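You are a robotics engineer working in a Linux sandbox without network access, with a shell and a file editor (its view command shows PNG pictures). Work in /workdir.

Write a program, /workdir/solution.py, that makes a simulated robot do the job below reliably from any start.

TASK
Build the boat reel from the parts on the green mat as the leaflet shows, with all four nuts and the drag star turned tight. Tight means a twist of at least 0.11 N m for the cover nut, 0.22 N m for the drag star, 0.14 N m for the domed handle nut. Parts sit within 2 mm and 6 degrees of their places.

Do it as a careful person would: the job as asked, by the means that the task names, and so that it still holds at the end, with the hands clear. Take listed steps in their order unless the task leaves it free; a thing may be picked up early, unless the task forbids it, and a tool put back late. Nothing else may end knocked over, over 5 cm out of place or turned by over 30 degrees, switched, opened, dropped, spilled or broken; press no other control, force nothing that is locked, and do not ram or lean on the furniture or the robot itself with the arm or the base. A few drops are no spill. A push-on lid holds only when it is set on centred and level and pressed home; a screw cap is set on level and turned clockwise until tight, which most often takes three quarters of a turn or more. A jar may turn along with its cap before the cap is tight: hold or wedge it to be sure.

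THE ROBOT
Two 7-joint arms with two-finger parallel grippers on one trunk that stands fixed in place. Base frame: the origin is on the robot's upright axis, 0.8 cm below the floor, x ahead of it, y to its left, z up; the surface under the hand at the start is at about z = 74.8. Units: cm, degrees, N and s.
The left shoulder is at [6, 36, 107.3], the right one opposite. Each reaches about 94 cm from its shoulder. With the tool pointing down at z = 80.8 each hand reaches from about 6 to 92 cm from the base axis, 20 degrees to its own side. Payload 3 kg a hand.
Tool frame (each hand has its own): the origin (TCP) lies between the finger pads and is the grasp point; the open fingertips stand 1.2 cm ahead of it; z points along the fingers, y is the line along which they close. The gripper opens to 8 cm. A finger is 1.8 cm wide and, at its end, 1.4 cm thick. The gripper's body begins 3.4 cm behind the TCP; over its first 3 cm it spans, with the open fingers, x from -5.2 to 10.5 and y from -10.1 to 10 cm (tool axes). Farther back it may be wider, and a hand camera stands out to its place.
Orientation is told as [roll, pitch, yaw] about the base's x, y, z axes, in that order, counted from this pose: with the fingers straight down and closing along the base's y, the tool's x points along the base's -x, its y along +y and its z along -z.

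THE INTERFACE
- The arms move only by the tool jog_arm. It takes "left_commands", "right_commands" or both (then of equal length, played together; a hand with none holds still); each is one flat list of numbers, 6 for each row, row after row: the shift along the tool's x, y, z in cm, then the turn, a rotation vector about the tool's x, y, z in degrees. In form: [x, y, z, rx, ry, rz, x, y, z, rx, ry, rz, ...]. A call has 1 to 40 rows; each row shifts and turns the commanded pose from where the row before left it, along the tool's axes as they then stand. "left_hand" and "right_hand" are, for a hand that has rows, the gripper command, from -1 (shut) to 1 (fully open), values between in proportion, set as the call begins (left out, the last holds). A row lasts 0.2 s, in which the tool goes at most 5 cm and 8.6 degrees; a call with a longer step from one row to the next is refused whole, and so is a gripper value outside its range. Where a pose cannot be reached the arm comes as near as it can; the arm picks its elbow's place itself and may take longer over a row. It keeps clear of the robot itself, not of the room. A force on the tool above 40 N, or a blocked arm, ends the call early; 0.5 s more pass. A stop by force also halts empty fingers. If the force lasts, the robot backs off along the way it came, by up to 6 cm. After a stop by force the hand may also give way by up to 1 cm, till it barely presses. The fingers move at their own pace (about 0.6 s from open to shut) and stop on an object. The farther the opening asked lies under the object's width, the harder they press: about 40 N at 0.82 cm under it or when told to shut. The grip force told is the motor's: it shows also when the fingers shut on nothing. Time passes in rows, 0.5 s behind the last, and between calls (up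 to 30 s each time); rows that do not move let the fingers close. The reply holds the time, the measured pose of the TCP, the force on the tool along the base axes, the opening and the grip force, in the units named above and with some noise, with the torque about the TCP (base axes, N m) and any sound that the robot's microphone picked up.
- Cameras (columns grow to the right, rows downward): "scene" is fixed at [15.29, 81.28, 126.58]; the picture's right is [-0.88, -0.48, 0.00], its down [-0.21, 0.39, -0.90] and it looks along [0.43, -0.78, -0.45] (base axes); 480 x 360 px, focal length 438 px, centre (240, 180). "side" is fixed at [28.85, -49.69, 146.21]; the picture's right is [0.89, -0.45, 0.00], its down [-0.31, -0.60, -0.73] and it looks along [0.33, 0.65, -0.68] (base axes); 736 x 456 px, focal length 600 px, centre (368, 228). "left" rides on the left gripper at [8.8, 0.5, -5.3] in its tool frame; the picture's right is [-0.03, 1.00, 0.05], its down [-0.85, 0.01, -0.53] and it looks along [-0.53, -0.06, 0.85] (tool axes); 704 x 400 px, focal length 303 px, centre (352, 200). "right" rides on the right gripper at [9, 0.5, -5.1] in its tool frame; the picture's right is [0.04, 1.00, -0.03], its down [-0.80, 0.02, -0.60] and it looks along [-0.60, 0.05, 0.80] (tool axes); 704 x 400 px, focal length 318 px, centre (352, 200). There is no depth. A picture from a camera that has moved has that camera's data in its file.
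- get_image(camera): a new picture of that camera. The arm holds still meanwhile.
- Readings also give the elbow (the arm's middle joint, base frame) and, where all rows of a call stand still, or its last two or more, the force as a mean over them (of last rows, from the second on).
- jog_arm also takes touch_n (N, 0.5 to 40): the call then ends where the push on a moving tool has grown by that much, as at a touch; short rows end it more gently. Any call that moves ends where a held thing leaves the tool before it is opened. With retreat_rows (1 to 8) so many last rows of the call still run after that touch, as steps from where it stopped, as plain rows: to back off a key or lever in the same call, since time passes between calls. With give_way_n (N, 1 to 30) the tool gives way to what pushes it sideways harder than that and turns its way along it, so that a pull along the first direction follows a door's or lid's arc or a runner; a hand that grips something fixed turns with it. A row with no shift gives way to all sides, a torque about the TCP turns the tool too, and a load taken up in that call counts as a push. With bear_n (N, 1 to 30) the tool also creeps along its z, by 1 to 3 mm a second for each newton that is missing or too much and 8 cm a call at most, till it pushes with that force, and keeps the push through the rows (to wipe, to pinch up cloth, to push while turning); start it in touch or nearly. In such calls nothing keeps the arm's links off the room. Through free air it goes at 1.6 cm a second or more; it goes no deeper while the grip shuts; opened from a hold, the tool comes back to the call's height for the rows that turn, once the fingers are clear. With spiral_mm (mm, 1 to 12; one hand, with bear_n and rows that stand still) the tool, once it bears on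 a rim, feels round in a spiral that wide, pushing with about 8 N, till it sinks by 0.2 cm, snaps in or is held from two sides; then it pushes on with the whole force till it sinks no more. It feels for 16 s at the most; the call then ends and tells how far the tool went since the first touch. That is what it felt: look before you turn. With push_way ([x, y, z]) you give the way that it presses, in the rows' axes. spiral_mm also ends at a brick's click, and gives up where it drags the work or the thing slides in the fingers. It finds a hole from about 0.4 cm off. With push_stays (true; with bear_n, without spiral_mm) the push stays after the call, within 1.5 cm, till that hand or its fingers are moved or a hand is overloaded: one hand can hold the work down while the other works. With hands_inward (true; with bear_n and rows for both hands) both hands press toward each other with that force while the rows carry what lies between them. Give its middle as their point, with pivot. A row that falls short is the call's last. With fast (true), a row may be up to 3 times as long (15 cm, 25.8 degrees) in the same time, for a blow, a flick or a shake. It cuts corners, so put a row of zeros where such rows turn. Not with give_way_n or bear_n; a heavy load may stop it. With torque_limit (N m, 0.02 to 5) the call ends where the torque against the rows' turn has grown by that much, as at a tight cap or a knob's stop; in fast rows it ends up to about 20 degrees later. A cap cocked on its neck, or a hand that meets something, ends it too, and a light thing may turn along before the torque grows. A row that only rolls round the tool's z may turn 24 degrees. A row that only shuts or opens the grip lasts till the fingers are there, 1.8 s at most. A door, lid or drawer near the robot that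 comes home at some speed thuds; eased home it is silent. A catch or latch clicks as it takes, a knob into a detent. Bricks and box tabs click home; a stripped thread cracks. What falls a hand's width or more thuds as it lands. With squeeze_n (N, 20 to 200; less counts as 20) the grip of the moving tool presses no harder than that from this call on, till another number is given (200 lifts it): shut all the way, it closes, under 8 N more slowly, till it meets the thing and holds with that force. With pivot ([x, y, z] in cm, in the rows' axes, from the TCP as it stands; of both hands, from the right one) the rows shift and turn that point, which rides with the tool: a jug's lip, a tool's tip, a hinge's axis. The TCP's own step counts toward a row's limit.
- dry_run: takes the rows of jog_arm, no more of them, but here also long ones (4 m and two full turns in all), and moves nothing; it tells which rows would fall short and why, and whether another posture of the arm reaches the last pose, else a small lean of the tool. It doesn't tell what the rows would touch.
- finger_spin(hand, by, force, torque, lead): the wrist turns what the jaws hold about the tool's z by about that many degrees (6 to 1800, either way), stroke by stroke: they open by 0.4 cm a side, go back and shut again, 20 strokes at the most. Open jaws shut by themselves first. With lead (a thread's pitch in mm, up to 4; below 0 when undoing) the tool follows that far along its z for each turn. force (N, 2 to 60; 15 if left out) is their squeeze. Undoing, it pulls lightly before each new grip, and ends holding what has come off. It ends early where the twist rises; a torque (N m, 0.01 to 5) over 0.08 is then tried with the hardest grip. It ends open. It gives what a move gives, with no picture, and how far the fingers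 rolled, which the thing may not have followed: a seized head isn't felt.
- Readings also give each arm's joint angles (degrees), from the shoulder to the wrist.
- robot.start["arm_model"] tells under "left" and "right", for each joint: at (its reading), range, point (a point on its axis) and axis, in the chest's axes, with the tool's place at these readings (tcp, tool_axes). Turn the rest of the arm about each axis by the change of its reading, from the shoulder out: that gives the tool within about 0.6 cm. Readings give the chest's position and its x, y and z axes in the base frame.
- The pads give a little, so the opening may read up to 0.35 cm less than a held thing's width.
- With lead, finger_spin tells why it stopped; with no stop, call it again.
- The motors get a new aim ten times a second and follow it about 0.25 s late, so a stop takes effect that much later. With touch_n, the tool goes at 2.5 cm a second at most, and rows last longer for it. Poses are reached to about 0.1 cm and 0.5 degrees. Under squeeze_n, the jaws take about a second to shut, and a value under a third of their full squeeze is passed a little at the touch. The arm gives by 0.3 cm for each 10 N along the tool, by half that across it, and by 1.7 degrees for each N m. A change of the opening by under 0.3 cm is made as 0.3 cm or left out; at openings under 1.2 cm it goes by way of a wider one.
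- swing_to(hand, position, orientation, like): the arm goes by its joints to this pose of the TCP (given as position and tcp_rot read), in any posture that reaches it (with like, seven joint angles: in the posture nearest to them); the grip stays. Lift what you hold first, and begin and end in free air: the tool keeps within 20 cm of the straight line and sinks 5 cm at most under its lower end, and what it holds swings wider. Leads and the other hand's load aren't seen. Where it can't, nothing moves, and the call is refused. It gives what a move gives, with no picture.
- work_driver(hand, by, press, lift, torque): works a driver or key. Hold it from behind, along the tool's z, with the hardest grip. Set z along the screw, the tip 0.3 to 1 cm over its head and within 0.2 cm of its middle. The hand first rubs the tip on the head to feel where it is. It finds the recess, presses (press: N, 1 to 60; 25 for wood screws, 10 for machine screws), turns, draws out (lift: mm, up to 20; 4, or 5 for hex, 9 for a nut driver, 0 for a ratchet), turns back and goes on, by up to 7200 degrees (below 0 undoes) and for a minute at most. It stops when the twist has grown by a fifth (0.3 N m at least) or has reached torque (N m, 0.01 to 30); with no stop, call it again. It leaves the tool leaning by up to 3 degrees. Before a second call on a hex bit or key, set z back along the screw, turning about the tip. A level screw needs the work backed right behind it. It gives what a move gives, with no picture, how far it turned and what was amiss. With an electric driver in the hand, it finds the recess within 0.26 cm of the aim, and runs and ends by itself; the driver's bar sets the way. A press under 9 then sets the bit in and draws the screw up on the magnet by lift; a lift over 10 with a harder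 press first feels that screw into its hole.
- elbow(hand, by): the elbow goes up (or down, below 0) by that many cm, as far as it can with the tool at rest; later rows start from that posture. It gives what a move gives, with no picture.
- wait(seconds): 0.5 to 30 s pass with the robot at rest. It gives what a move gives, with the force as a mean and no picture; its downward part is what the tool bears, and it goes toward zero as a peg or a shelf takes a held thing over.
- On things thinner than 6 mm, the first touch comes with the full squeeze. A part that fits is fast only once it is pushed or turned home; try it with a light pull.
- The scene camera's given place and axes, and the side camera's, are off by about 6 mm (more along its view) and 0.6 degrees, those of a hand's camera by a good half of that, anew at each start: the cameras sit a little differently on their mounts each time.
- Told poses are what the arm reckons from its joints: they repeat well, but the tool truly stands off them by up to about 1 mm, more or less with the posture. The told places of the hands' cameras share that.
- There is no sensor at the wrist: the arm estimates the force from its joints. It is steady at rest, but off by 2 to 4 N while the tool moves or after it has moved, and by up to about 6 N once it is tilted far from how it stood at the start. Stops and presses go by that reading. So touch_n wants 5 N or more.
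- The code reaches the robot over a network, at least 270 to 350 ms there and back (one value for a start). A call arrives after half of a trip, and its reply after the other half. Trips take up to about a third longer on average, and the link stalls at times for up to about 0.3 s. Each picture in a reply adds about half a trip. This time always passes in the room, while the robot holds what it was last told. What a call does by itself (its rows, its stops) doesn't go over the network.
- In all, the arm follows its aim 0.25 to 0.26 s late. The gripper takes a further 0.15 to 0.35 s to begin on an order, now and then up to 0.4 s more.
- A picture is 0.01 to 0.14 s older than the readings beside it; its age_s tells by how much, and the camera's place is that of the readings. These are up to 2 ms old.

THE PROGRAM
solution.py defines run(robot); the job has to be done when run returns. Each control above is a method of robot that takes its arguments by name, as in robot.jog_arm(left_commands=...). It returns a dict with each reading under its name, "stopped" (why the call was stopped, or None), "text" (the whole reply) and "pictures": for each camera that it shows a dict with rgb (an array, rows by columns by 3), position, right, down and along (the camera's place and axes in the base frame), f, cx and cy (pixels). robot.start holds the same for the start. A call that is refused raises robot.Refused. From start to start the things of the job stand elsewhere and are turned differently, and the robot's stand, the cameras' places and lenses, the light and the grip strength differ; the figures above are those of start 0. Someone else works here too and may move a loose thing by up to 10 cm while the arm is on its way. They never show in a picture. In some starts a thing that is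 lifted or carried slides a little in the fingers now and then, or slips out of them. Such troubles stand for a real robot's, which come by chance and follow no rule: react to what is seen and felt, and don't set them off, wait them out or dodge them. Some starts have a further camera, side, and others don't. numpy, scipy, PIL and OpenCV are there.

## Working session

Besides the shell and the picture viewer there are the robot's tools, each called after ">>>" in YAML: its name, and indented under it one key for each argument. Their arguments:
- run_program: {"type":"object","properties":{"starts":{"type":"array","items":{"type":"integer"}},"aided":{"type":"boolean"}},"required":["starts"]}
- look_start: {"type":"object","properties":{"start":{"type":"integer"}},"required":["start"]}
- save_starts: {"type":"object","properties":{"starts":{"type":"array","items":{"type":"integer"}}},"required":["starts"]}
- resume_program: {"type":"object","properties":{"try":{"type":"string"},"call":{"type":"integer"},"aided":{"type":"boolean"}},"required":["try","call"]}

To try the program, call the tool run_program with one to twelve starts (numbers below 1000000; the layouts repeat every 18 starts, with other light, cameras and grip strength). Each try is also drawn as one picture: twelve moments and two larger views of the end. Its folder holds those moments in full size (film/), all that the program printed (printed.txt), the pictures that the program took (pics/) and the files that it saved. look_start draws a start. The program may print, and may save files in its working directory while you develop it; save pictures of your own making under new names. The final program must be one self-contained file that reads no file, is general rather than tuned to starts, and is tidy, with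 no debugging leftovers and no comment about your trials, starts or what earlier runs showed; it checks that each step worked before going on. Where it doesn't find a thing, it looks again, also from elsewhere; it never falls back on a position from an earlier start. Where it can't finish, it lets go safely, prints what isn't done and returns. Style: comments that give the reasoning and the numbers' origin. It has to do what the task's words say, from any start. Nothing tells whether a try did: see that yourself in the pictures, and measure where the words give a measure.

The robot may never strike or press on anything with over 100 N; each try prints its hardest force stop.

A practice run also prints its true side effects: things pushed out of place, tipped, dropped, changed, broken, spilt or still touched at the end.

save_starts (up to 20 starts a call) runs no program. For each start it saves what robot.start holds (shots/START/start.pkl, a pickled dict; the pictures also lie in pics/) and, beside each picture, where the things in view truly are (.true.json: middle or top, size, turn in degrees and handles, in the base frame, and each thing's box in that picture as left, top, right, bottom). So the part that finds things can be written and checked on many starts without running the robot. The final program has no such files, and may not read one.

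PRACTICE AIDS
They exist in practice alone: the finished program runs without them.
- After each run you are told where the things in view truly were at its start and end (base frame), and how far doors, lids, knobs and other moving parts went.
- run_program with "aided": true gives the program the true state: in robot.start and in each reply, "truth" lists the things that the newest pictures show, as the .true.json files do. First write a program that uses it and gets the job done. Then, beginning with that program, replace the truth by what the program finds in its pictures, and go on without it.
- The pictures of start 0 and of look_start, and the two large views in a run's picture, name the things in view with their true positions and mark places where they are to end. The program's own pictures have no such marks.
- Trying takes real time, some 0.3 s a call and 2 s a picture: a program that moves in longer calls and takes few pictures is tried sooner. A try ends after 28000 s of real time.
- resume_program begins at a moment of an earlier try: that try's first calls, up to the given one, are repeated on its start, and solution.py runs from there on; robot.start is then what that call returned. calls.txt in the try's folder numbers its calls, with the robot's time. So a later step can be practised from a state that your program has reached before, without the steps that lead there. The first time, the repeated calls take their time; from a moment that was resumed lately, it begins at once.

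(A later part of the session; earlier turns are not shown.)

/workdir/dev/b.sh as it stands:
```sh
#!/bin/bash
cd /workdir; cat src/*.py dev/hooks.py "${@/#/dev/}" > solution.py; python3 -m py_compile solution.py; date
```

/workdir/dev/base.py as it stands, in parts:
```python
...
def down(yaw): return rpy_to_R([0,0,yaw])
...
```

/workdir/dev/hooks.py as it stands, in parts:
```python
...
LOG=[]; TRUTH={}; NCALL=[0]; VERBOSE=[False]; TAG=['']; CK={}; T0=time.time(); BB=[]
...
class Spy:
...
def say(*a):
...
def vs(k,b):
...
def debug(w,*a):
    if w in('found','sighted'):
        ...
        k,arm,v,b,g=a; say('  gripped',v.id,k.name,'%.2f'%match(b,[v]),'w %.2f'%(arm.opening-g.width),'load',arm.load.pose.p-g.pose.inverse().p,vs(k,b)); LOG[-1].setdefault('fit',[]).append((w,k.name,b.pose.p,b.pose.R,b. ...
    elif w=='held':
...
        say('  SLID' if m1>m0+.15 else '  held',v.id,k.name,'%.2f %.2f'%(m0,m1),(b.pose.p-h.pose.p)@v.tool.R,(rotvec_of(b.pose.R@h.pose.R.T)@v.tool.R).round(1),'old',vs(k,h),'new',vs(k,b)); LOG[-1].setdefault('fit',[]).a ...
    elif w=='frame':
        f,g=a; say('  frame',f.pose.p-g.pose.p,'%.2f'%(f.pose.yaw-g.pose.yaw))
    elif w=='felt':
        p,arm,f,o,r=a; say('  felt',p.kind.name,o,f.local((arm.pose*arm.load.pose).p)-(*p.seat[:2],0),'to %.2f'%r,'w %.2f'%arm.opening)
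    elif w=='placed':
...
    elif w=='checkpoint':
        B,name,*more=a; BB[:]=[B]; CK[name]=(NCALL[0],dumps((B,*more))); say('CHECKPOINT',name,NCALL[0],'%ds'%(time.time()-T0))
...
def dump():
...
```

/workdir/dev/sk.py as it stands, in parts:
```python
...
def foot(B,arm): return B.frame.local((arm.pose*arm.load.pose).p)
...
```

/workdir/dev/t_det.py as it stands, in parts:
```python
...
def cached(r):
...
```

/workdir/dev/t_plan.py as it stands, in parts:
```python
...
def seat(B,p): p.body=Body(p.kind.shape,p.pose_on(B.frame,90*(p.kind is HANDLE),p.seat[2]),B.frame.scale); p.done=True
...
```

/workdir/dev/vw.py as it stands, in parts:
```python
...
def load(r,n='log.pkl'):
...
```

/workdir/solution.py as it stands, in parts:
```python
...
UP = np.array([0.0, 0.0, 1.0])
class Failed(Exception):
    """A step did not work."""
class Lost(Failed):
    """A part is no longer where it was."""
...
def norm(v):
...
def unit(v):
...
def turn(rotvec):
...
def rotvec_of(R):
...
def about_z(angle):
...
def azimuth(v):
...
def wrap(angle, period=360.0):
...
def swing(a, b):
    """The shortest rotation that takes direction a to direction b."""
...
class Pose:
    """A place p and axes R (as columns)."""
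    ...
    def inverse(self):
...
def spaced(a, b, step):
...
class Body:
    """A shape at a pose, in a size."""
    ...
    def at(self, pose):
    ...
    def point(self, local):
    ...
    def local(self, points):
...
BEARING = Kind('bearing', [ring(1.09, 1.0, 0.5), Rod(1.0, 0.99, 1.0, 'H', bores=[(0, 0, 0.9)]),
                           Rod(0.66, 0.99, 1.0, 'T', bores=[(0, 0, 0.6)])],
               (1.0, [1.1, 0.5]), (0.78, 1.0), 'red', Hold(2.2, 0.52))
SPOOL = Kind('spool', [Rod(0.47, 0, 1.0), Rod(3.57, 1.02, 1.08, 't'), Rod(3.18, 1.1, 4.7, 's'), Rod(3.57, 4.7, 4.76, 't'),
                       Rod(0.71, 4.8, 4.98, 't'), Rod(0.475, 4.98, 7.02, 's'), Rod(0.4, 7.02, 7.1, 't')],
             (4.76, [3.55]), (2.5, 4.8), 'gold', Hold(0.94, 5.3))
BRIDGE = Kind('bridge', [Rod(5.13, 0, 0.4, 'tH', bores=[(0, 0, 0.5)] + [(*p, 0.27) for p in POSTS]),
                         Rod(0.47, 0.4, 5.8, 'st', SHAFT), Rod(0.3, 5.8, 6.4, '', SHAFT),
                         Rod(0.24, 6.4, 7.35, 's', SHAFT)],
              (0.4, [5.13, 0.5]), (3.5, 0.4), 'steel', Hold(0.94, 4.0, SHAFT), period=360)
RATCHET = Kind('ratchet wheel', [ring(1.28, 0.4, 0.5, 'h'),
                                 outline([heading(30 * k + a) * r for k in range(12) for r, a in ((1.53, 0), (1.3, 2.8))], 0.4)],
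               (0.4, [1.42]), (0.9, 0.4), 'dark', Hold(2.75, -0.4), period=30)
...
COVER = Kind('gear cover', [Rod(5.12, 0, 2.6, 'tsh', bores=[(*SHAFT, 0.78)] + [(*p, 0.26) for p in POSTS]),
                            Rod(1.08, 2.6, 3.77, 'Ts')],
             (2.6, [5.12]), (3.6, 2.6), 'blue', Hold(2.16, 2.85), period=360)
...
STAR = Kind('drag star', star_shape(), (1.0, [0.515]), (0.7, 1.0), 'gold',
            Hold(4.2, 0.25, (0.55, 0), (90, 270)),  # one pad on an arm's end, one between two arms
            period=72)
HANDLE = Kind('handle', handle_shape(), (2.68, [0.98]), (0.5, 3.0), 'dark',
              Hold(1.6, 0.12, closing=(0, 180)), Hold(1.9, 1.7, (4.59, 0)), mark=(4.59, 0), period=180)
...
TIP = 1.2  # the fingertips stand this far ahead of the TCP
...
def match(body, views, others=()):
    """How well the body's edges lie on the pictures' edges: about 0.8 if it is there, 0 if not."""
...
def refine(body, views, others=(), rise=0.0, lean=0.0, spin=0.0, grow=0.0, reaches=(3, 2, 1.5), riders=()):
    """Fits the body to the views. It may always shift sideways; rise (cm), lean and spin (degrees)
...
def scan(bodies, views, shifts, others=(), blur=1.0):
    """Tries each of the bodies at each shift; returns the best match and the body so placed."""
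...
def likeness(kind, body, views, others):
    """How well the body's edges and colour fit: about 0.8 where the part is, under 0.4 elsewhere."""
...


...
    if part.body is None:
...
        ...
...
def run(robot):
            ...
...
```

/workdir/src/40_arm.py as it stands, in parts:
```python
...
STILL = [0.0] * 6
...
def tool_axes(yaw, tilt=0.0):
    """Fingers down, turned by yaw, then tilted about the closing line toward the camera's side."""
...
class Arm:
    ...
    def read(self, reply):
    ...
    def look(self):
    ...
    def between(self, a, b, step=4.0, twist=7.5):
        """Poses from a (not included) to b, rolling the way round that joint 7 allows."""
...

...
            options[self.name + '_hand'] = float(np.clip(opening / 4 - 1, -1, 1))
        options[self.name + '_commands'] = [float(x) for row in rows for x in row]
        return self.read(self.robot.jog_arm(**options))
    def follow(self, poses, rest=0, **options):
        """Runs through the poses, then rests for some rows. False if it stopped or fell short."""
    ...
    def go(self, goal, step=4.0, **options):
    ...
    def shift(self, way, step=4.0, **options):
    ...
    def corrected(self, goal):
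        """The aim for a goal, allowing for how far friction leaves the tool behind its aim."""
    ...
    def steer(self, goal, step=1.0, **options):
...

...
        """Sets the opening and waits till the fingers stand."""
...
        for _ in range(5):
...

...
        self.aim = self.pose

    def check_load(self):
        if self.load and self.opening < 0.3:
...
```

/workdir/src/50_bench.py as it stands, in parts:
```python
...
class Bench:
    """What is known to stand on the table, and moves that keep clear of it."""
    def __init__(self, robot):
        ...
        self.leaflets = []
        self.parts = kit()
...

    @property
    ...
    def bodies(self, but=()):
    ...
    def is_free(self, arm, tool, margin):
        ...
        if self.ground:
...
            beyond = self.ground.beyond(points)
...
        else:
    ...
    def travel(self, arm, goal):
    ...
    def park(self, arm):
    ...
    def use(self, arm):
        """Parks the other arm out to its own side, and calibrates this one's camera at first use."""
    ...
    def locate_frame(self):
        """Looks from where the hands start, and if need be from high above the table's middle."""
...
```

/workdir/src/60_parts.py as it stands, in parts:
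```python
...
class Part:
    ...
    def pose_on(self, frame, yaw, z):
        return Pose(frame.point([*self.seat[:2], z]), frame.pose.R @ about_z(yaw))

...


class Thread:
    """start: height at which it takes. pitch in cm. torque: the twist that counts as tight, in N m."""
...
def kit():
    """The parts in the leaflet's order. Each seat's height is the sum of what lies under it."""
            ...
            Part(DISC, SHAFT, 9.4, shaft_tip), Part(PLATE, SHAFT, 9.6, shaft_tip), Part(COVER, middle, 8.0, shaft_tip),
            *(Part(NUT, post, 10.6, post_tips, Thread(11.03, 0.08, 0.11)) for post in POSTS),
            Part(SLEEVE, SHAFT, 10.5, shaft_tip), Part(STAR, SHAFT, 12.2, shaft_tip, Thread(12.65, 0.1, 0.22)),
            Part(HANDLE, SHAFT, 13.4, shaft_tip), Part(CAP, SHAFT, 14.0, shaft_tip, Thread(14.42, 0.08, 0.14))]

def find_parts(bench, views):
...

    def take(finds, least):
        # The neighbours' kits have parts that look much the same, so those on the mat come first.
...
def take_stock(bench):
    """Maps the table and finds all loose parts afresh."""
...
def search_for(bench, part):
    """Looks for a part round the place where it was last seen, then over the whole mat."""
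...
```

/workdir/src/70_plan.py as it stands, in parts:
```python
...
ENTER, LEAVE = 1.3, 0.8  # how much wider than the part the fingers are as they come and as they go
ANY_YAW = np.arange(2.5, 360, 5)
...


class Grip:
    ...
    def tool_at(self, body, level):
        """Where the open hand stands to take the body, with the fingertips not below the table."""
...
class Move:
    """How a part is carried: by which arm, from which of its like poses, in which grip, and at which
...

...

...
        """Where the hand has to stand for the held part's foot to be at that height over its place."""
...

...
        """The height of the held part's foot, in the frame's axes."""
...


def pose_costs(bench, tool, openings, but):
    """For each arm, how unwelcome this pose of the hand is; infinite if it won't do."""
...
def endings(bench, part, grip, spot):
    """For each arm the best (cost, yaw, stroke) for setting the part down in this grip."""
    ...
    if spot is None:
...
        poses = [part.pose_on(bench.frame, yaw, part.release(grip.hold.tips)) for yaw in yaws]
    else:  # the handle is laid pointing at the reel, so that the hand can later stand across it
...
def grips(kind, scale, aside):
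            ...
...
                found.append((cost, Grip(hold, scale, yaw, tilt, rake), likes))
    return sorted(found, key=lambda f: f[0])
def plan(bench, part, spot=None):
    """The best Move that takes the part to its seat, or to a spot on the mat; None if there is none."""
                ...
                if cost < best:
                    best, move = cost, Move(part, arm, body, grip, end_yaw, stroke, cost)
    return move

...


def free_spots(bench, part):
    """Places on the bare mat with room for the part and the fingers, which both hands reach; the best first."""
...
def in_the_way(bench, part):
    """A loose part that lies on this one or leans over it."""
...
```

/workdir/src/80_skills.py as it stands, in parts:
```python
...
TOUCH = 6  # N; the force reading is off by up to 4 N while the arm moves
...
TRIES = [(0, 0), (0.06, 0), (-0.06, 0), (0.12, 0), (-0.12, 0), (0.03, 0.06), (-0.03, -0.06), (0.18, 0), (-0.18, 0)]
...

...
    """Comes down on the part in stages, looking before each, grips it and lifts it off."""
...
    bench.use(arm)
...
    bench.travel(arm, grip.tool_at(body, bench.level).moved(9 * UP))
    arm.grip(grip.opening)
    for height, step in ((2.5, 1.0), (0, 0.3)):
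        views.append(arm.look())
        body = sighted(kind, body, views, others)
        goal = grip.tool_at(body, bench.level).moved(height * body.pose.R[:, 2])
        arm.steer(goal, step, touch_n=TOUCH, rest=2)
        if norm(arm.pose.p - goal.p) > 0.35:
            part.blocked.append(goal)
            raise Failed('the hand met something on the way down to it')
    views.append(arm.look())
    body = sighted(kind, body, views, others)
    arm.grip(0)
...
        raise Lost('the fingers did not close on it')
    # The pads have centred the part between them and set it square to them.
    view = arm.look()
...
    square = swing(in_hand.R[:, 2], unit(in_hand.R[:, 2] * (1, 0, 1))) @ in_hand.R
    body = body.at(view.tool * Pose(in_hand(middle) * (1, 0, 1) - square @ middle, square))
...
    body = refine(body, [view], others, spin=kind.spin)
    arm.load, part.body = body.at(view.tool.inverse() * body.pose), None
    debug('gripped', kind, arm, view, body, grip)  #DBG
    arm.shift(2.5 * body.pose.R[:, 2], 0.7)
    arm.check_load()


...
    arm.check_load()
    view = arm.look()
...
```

```bash
cd /workdir; python3 - <<'EOF'
def sub(f,a,b):
    s=open(f).read(); assert a in s,(f,a); open(f,'w').write(s.replace(a,b,1))
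f='src/40_arm.py'
sub(f,"""        self.jog([STILL] * 4, **options)
        for _ in range(5):
            before = self.opening
            if abs(before - opening) < 0.1:
                break
""","""        self.jog([STILL] * 3, **options)
        for _ in range(5):
            before = self.opening
            if abs(before - opening) < 0.1 or (opening == 0 and self.grip_force > 20):
                break
""")
sub(f,'''    def grip(self, opening, **options):
        """Sets the opening and waits till the fingers stand."""
        options[self.name + '_hand'] = float(np.clip(opening / 4 - 1, -1, 1))
        self.jog([STILL] * 3, **options)''','''    def grip(self, opening):
        """Sets the opening and waits till the fingers stand."""
        self.jog([STILL] * 3, opening=opening)''')
sub(f,"""    def jog(self, rows, **options):
""","""    def jog(self, rows, opening=None, **options):
        if opening is not None:
            options[self.name + '_hand'] = float(np.clip(opening / 4 - 1, -1, 1))
""")
sub(f,'''    def check_load(self):''','''    def spiral(self, force, width):
        """Lets the arm feel round for the hole under the held part, and push it in with that force."""
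        self.jog([STILL] * 5, bear_n=force, spiral_mm=10 * width, push_way=[float(x) for x in -UP @ self.aim.R])
        self.aim = self.pose

    def check_load(self):''')
f='src/50_bench.py'
sub(f,"""            floor = np.where(beyond > 1, np.minimum(11 + beyond, 24), 2.5)""","""            loose = max([2.5] + [p.kind.height * p.body.scale for p in self.parts if p.body and not p.done])
            floor = np.where(beyond > 1, np.minimum(11 + beyond, 24), loose)""")
sub(f,"# The parts' board is 2.5 cm high. Off the mat stand the neighbours' things and leaflets.","# The parts' board is 2.5 cm high, and a loose part may have been moved anywhere on the mat.\n            # Off the mat stand the neighbours' things and leaflets.")
sub(f,"        self.parts = kit()\n","        self.parts = kit()\n        self.move = None  # the Move under way\n")
f='src/60_parts.py'
sub(f,"Thread(11.2,","Thread(11.03,"); sub(f,"Thread(13.2,","Thread(12.65,"); sub(f,"Thread(14.7,","Thread(14.42,")
sub(f,'''        return Pose(frame.point([*self.seat[:2], z]), frame.pose.R @ about_z(yaw))
''','''        return Pose(frame.point([*self.seat[:2], z]), frame.pose.R @ about_z(yaw))

    def seated(self, frame, yaw):
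        return Body(self.kind.shape, self.pose_on(frame, yaw, self.seat[2]), frame.scale)
''')
f='src/70_plan.py'
sub(f,"""    def __init__(self, arm, body, grip, yaw, stroke, cost):
        self.arm, self.body, self.grip, self.yaw, self.stroke, self.cost = arm, body, grip, yaw, stroke, cost
""","""    def __init__(self, part, arm, body, grip, yaw, stroke, cost):
        self.part, self.arm, self.body, self.grip = part, arm, body, grip
        self.yaw, self.stroke, self.cost = yaw, stroke, cost

    def tool_for(self, frame, z):
        \"\"\"Where the hand has to stand for the held part's foot to be at that height over its place.\"\"\"
        return self.part.pose_on(frame, self.yaw, z) * self.arm.load.pose.inverse()

    def height(self, frame):
        \"\"\"The height of the held part's foot, in the frame's axes.\"\"\"
        return frame.local((self.arm.pose * self.arm.load.pose).p)[2]
""")
sub(f,"Move(arm, body,","Move(part, arm, body,")
sub(f,"""        yaws = {BRIDGE: [0], COVER: [0], HANDLE: [-90, 90]}.get(part.kind, ANY_YAW)
""","""        yaws = SEAT_YAWS.get(part.kind, ANY_YAW)
""")
sub(f,"ANY_YAW = np.arange(2.5, 360, 5)\n","ANY_YAW = np.arange(2.5, 360, 5)\nSEAT_YAWS = {BRIDGE: [0], COVER: [0], HANDLE: [-90, 90]}  # the handle's slot fits the flats of the shaft\n")
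sub(f,'''def free_spots(''','''def cost_ahead(bench, part, body):
    """What it will cost to fit the part from that pose, once the parts before it are on the reel."""
    future, index = copy.copy(bench), bench.parts.index(part)
    future.parts = [copy.copy(each) for each in bench.parts]
    for earlier in future.parts[:index]:
        earlier.body = earlier.seated(bench.frame, SEAT_YAWS.get(earlier.kind, ANY_YAW)[0])
    future.parts[index].body = body
    move = plan(future, future.parts[index])
    return move.cost if move else np.inf


def free_spots(''')
s=open('src/80_skills.py').read()
s=s[:s.index("def take(")]+'''def take(bench, move):
    """Comes down on the part in stages, looking before each, grips it and lifts it off."""
    part, arm, grip, body = move.part, move.arm, move.grip, move.body
    debug('move', part, move)  #DBG
    bench.use(arm)
    bench.move, part.last_seen = move, body.pose.p
    kind, others, views = part.kind, bench.bodies([part]), []
    bench.travel(arm, grip.tool_at(body, bench.level).moved(9 * UP))
    arm.grip(grip.opening)
    for height, step in ((2.5, 1.0), (0, 0.3)):
        views.append(arm.look())
        body = sighted(kind, body, views, others)
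        goal = grip.tool_at(body, bench.level).moved(height * body.pose.R[:, 2])
        arm.steer(goal, step, touch_n=TOUCH, rest=2)
        if norm(arm.pose.p - goal.p) > 0.35:
            part.blocked.append(goal)
            raise Failed('the hand met something on the way down to it')
    views.append(arm.look())
    body = sighted(kind, body, views, others)
    arm.grip(0)
    if abs(arm.opening - grip.width + 0.05) > 0.35:
        raise Lost('the fingers did not close on it')
    # The pads have centred the part between them and set it square to them.
    view = arm.look()
    in_hand, middle = view.tool.inverse() * body.pose, grip.pose.p - 0.5 * UP
    square = swing(in_hand.R[:, 2], unit(in_hand.R[:, 2] * (1, 0, 1))) @ in_hand.R
    body = body.at(view.tool * Pose(in_hand(middle) * (1, 0, 1) - square @ middle, square))
    body = scan([body], [view], np.outer(np.arange(-0.5, 0.51, 0.05), unit(view.tool.R[:, 0] * (1, 1, 0))), others)[1]
    body = refine(body, [view], others, spin=kind.spin)
    arm.load, part.body = body.at(view.tool.inverse() * body.pose), None
    debug('gripped', kind, arm, view, body, grip)  #DBG
    arm.shift(2.5 * body.pose.R[:, 2], 0.7)
    arm.check_load()


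def look_at_load(move):
    """Takes a picture, and corrects the held part's pose if it has slid. Between flat pads it can
    only slide along them, which its weight or a push does upright, or tip about the closing line."""
    arm, kind = move.arm, move.part.kind
    arm.check_load()
    view = arm.look()
    held, pads = arm.load.at(view.tool * arm.load.pose), Pose((0, 0, 0.5))
    tipped = [held.at(view.tool * Pose(pads.p, turn([0, angle, 0])) * pads.inverse() * arm.load.pose)
              for angle in range(-20, 21, 2)]
    slid = scan(tipped, [view], np.outer(np.arange(-1.2, 0.5, 0.03), UP))[1]
    slid = refine(slid, [view], lean=3, spin=kind.spin)
    debug('held', kind, arm, view, held, slid)  #DBG
    if match(slid, [view]) > match(held, [view]) + 0.15:
        arm.load = slid.at(view.tool.inverse() * slid.pose)
    return view


def let_go(move):
    move.arm.grip(move.grip.width + LEAVE)
    move.arm.load = None
    move.arm.shift(2.5 * UP, 0.7, rest=1)


def put_down(bench, move):
    """Sets the held part down on a free place of the mat."""
    part, arm = move.part, move.arm
    options = [(*endings(bench, part, move.grip, spot)[bench.arms.index(arm)], spot) for spot in free_spots(bench, part)]
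    cost, yaw, _, spot = min(options, key=lambda option: option[0], default=(np.inf, 0, 0, None))
    if cost == np.inf:
        raise Failed('there is no free place for it')
    pose = Pose(spot, bench.frame.pose.R @ about_z(yaw))
    bench.travel(arm, (pose * arm.load.pose.inverse()).moved(9 * UP))
    look_at_load(move)
    for height, step in ((1.0, 1.0), (-0.5, 0.15)):
        arm.steer((pose * arm.load.pose.inverse()).moved(height * UP), step, touch_n=TOUCH)
    arm.check_load()
    part.body, part.blocked = arm.load.at(pose), []
    let_go(move)


def line_up(bench, move):
    """Brings the held part over its place. Returns the frame as measured from there, in the same
    pictures as the part, so that the errors of the arm and the camera cancel."""
    part, arm = move.part, move.arm
    bench.travel(arm, move.tool_for(bench.frame, max(part.entry + 5, 13.5)))
    views = [look_at_load(move)]
    arm.steer(move.tool_for(bench.frame, part.entry + 1.3), 1.0, touch_n=8, rest=2)
    views.append(look_at_load(move))
    if move.height(bench.frame) > part.entry + 1.7:
        raise Failed('something is in the way above its place')
    hiding = [arm.load.at(view.tool * arm.load.pose) for view in views]
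    frame = refine(bench.frame, views, hiding, rise=0.1, spin=1, riders=[p.body for p in bench.parts if p.done])
    debug('frame', frame, bench.frame)  #DBG
    return frame


def feel_down(move, frame, offset, z):
    """Lowers the held part, that far off its measured place, to height z or till it touches."""
    arm = move.arm
    aside = offset[0] * unit(arm.pose.R[:, 0] * (1, 1, 0)) + offset[1] * arm.pose.R[:, 1]
    # The joints' friction holds the hand off its aim by the way it last went, so that way is down.
    above = min(move.height(frame) + 0.3, move.part.entry + 0.5)
    arm.follow([arm.corrected(move.tool_for(frame, above + rise).moved(aside)) for rise in (0.4, 0.4, 0.2, 0)], rest=1)
    arm.steer(move.tool_for(frame, z).moved(aside), 0.13, touch_n=TOUCH, rest=1)
    arm.check_load()
    debug('felt', move.part, arm, frame, offset, z)  #DBG


def insert(move, frame):
    """Feels the held part down to where it is let go; False if it will not go."""
    part, arm = move.part, move.arm
    release = part.release((arm.load.pose.inverse().p[2] - move.grip.under) / frame.scale)
    # Heights are known to about 0.15 cm; what could stop a part short is at least 0.4 cm higher.
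    for offset in TRIES[:1] if part.kind is BEARING else TRIES[:5]:
        feel_down(move, frame, offset, release - 0.4 * (release < part.seat[2] + 0.1))
        if move.height(frame) < release + 0.3 and part.kind is not BEARING:
            return True
    arm.spiral(*((20, 0.2) if part.kind is BEARING else (10, 0.4)))  # the bearing sits tight in its cup
    arm.check_load()
    debug('felt', part, arm, frame, 'spiral', release)  #DBG
    return move.height(frame) < release + 0.3


def press_home(bench, move, frame):
    """Presses the part straight down with the shut fingertips, harder than a tight seat takes (25 N)."""
    part, arm = move.part, move.arm
    top = frame.point(part.seat + part.kind.height * UP) + TIP * UP
    tool = min((Pose(top, tool_axes(yaw)) for yaw in ANY_YAW),
               key=lambda tool: pose_costs(bench, tool, (0, 0), [part])[bench.arms.index(arm)])
    bench.travel(arm, tool.moved(10 * UP))
    arm.grip(0)
    arm.steer(tool.moved(0.7 * UP), 1.0, touch_n=8, rest=2)
    if arm.pose.p[2] < top[2] + 0.9:
        arm.steer(tool.moved(-1.6 * UP), 0.1, touch_n=30)
    debug('pressed', (arm.pose.p - top))  #DBG
    arm.shift(2.5 * UP, 0.7)
    arm.grip(move.grip.width + LEAVE)


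def shown_in_place(bench, move, frame):
    """Looks at the part from where the hand stands and from higher up. Returns its likeness,
    and how far it stands above its seat and how it leans."""
    part, arm, kind = move.part, move.arm, move.part.kind
    views = [arm.look()]
    arm.shift(7 * UP, rest=2)
    views.append(arm.look())
    body, others = part.body.at(frame.pose * bench.frame.pose.inverse() * part.body.pose), bench.bodies([part])
    spins = np.arange(-15, 15, 3) if kind in (RATCHET, STAR) else [0]
    rises = np.outer(np.arange(-0.3, part.entry - part.seat[2], 0.05), UP)
    body = scan([body.at(body.pose * Pose(R=about_z(spin))) for spin in spins], views, rises, others)[1]
    fitted = refine(body, views, others, lean=3, spin=kind.spin)
    found = likeness(kind, fitted, views, others), frame.local(body.pose.p)[2] - part.seat[2], fitted.pose.tilt
    debug('placed', part, views, fitted, found)  #DBG
    return found


def place(bench, move):
    """Sets the held part in its place."""
    part = move.part
    frame = line_up(bench, move)
    if not insert(move, frame):
        frame = line_up(bench, move)
        if not insert(move, frame):
            raise Failed('it does not go into its place')
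    part.body = part.seated(bench.frame, move.yaw)
    let_go(move)
    if part.kind is BEARING:
        press_home(bench, move, frame)
    score, rise, lean = shown_in_place(bench, move, frame)
    if part.kind is SPOOL and lean > 1.5:  # the bearing under it is cocked
        press_home(bench, move, frame)
        score, rise, lean = shown_in_place(bench, move, frame)


'''
open('src/80_skills.py','w').write(s)
f='dev/hooks.py'
s=open(f).read()
a=s.index("    elif w=='held':"); b=s.index("    elif w=='frame':")
s=s[:a]+'''    elif w=='held':
        k,arm,v,h,b=a; m0,m1=match(h,[v]),match(b,[v])
        say('  SLID' if m1>m0+.15 else '  held',v.id,k.name,'%.2f %.2f'%(m0,m1),(b.pose.p-h.pose.p)@v.tool.R,(rotvec_of(b.pose.R@h.pose.R.T)@v.tool.R).round(1),'old',vs(k,h),'new',vs(k,b)); LOG[-1].setdefault('fit',[]).append((w,k.name,b.pose.p,b.pose.R,b.scale))
'''+s[b:]
a=s.index("    elif w=='placed':"); b=s.index("    elif w=='checkpoint':")
s=s[:a]+'''    elif w=='placed':
        p,V,b,f=a; k=p.kind; say('  placed',V[0].id,k.name,'%.2f rise %.2f lean %.1f'%f,vs(k,p.body))
        for v in V: LOG[v.id].setdefault('fit',[]).append((w,k.name,b.pose.p,b.pose.R,b.scale))
'''+s[b:]
s=s.replace("'release %.2f'%r)","'to %.2f'%r,'w %.2f'%arm.opening)")
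open(f,'w').write(s)
EOF
cat > src/85_screwing.py <<'EOF'
# ---------------------------------------------------------------- screwing

class Screwing:
    """Turns a part down its thread in strokes of the wrist. Angles count clockwise from where a stroke begins."""

    def __init__(self, move, frame):
        self.move, self.part, self.arm = move, move.part, move.arm
        self.grasp = self.arm.load.pose.inverse()
        # A millimetre below the touch, the arm bears on the thread's start with about 3 N.
        self.foot = Pose((self.arm.pose * self.arm.load.pose).p - 0.1 * UP, frame.pose.R @ about_z(move.yaw))
        self.length = (self.part.thread.start - self.part.seat[2]) / self.part.thread.pitch * 360
        self.angle = self.turned = 0.0

    def arc(self, end, lead=0.0):
        """Tool poses from the present angle to another, sinking by lead for each turn."""
        # A row may turn 24 degrees if it only rolls the tool, else 8.6.
        rolls = norm(self.grasp.p[:2]) + norm(self.grasp.R[:2, 2]) < 1e-6
        poses = [self.foot * Pose((self.angle - angle) / 360 * lead * UP, about_z(-angle)) * self.grasp
                 for angle in spaced(self.angle, end, 22 if rolls else 8)]
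        return [self.arm.aim, *self.arm.between(self.arm.aim, poses[0]), *poses[1:]]  # the fingers move in the first row

    def stroke(self, end, **options):
        """Grips the part and turns it till the stroke ends or is stopped; returns how far the hand turned."""
        lead, before = self.part.thread.pitch * (self.turned < self.length), self.arm.pose.R
        self.arm.follow(self.arc(end, lead), opening=0, **options)
        by = wrap(-azimuth((self.arm.pose.R @ before.T)[:, 0]) - 140) + 140
        self.angle, self.turned = self.angle + by, self.turned + by
        self.foot.p[2] -= lead * by / 360
        debug('  stroke', round(by), round(self.turned), options, 'w %.2f' % self.arm.opening)  #DBG
        if abs(self.arm.opening - self.move.grip.width) > 0.5:
            self.arm.load = None
            raise Lost('it is no longer between the fingers')
        return by

    def takes(self):
        """Turns the part one stroke and tries it with a light pull; if it comes away, turns back with it."""
        self.stroke(self.move.stroke)
        low = self.arm.pose.p[2]
        if not self.arm.shift(0.6 * UP, 0.1, touch_n=TOUCH) and self.arm.pose.p[2] < low + 0.2:
            return True
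        self.foot.p[2] += 0.6
        self.arm.follow(self.arc(0))
        return False

    def go_back(self):
        """Lets go and turns back as far as the part's shape allows."""
        grip, kind = self.move.grip, self.part.kind
        # While it held the part, the hand was drawn onto the thread's axis along its closing line.
        across = self.arm.pose.R[:, 1]
        self.foot.p += 0.7 * across * (((self.arm.pose * self.grasp.inverse()).p - self.foot.p) @ across)
        self.arm.load, self.grasp = None, grip.pose
        back = (self.angle + 5) % kind.period - 5 if kind.period else 0.0
        self.arm.follow(self.arc(back), opening=2 * (kind.radius + norm(grip.hold.at)) + 0.7)
        self.angle = back

    def tighten(self):
        """Runs the part down, and on till the wrist is stopped at once, three times running, by
        half as much again as the twist asked for. A single stop may be the reading's noise."""
        end, limit, stalls = self.move.stroke, 1.5 * self.part.thread.torque, 0
        # On a round nut the pads slip at about 0.25 N m, which the thread bears; on the star they would not.
        slips = not self.part.kind.period
        while self.turned < self.length + 1500:
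            self.go_back()
            if slips and self.turned + end < 0.9 * self.length:
                self.stroke(end)
                continue
            stalls = stalls + 1 if self.stroke(end, torque_limit=limit) < 15 else 0
            if stalls == 2 and slips:
                self.go_back()
                self.stroke(min(end, 45))
            if stalls == 3:
                return
        raise Failed('it turns on without getting tight')


def screw_on(bench, move):
    """Starts the held part on its thread and turns it tight."""
    part, frame = move.part, line_up(bench, move)
    for offset in TRIES:
        feel_down(move, frame, offset, part.seat[2])
        screwing = Screwing(move, frame)
        if screwing.takes():
            break
    else:
        raise Failed('its thread does not take')
    part.body = part.seated(bench.frame, move.yaw)
    screwing.tighten()
    debug('tight', bench, move, screwing)  #DBG
    part.body = part.seated(bench.frame, move.yaw - screwing.angle)
    let_go(move)
    shown_in_place(bench, move, frame)


EOF
cat > src/90_run.py <<'EOF'
# ---------------------------------------------------------------- the job

AWKWARD = 16  # a plain move costs up to about 12


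def set_aside(bench, part, worth=lambda move, spot: True):
    """Moves the part to a free place on the mat, if that can be done and is worth it."""
    for spot in free_spots(bench, part):
        move = plan(bench, part, spot)
        if move and worth(move, spot):
            take(bench, move)
            put_down(bench, move)
            return


def make_room(bench, part):
    """Takes off what lies on the part, and moves the part itself if it stands where it will be hard to take."""
    if part.body is None:
        search_for(bench, part)
    upper = in_the_way(bench, part)
    if upper:
        set_aside(bench, upper)
    cost = cost_ahead(bench, part, part.body)

    def easier(move, spot):
        moved = part.body.at(Pose(spot, bench.frame.pose.R @ about_z(move.yaw)))
        return max(move.cost, cost_ahead(bench, part, moved)) + 4 < cost

    if cost > AWKWARD:
        set_aside(bench, part, easier)


def mount(bench, part):
    debug('checkpoint', bench, bench.parts.index(part))  #DBG
    make_room(bench, part)
    move = plan(bench, part)
    if move is None:
        part.body, part.last_seen = None, part.body.pose.p
        raise Failed('no hand can get at it')
    take(bench, move)
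    (screw_on if part.thread else place)(bench, move)
    part.done = True


def recover(bench, lost):
    """After a step that failed: puts down what is held, and lifts the hand clear."""
    move, bench.move = bench.move, None
    if move is None:
        return
    part, arm = move.part, move.arm
    if arm.load:
        bench.move = move
        put_down(bench, move)
        return
    if part.body is None:  # it fell from the hand
        part.last_seen = arm.pose.p
    if lost:
        part.body = None
    arm.grip(max(arm.opening, move.grip.opening))
    arm.shift(4 * UP, 1.0)


def persist(bench, step, *arguments):
    """Tries a step several times, tidying up after each failure."""
    for attempt in range(6):
        bench.move = None
        try:
            return step(bench, *arguments)
        except (Failed, bench.robot.Refused) as error:
            debug('FAILED', error)  #DBG
            try:
                recover(bench, isinstance(error, Lost))
            except Lost:
                recover(bench, True)
            if attempt == 5:
                raise


def run(robot):
    bench = Bench(robot)
    debug('bench', bench)  #DBG
    try:
        bench.locate_frame()
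        take_stock(bench)
        for part in bench.parts:  # while the frame is bare, the hand gets nearest to it
            if part.body:
                persist(bench, make_room, part)
        for part in bench.parts:
            persist(bench, mount, part)
        print('The reel is built.')
    except (Failed, robot.Refused) as error:
        print(f'Stopped: {error}. Not done:', ', '.join(part.kind.name for part in bench.parts if not part.done))
    if bench.active:
        bench.park(bench.active)
EOF
cat > dev/full.py <<'EOF'
_run=run; _debug=debug
def debug(w,*a):
    if w=='bench': BB[:]=a
    elif w=='tight': pass
    else:
        if w=='FAILED': print('FAILED',TAG[0],*a)
        _debug(w,*a)
def run(robot):
    try: _run(Spy(robot))
    finally: dump()
EOF
sed -i "s/            found.append((cost, Grip(hold, scale, yaw, tilt, rake), likes))/            if aside or tilt == 0 or kind is not BEARING:  # the bearing needs a straight push\n                found.append((cost, Grip(hold, scale, yaw, tilt, rake), likes))/" src/70_plan.py
dev/b.sh full.py; python3 -m pyflakes solution.py 2>&1 | head; cat > /tmp/t1.py <<'EOF'
import sys; sys.path.insert(0,'/workdir/dev')
from t_det import *
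B,V,S=cached((16,19)); print([round(cost_ahead(B,p,p.body)) if cost_ahead(B,p,p.body)<99 else 99 for p in B.parts[::5]]); print(norm((0,0)),spaced(0,0,2.5))
EOF
python3 /tmp/t1.py
```

```text
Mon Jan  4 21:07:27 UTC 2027
python3.13: No module named pyflakes
[7, 8, 6, 38]
0.0 [0.]
```

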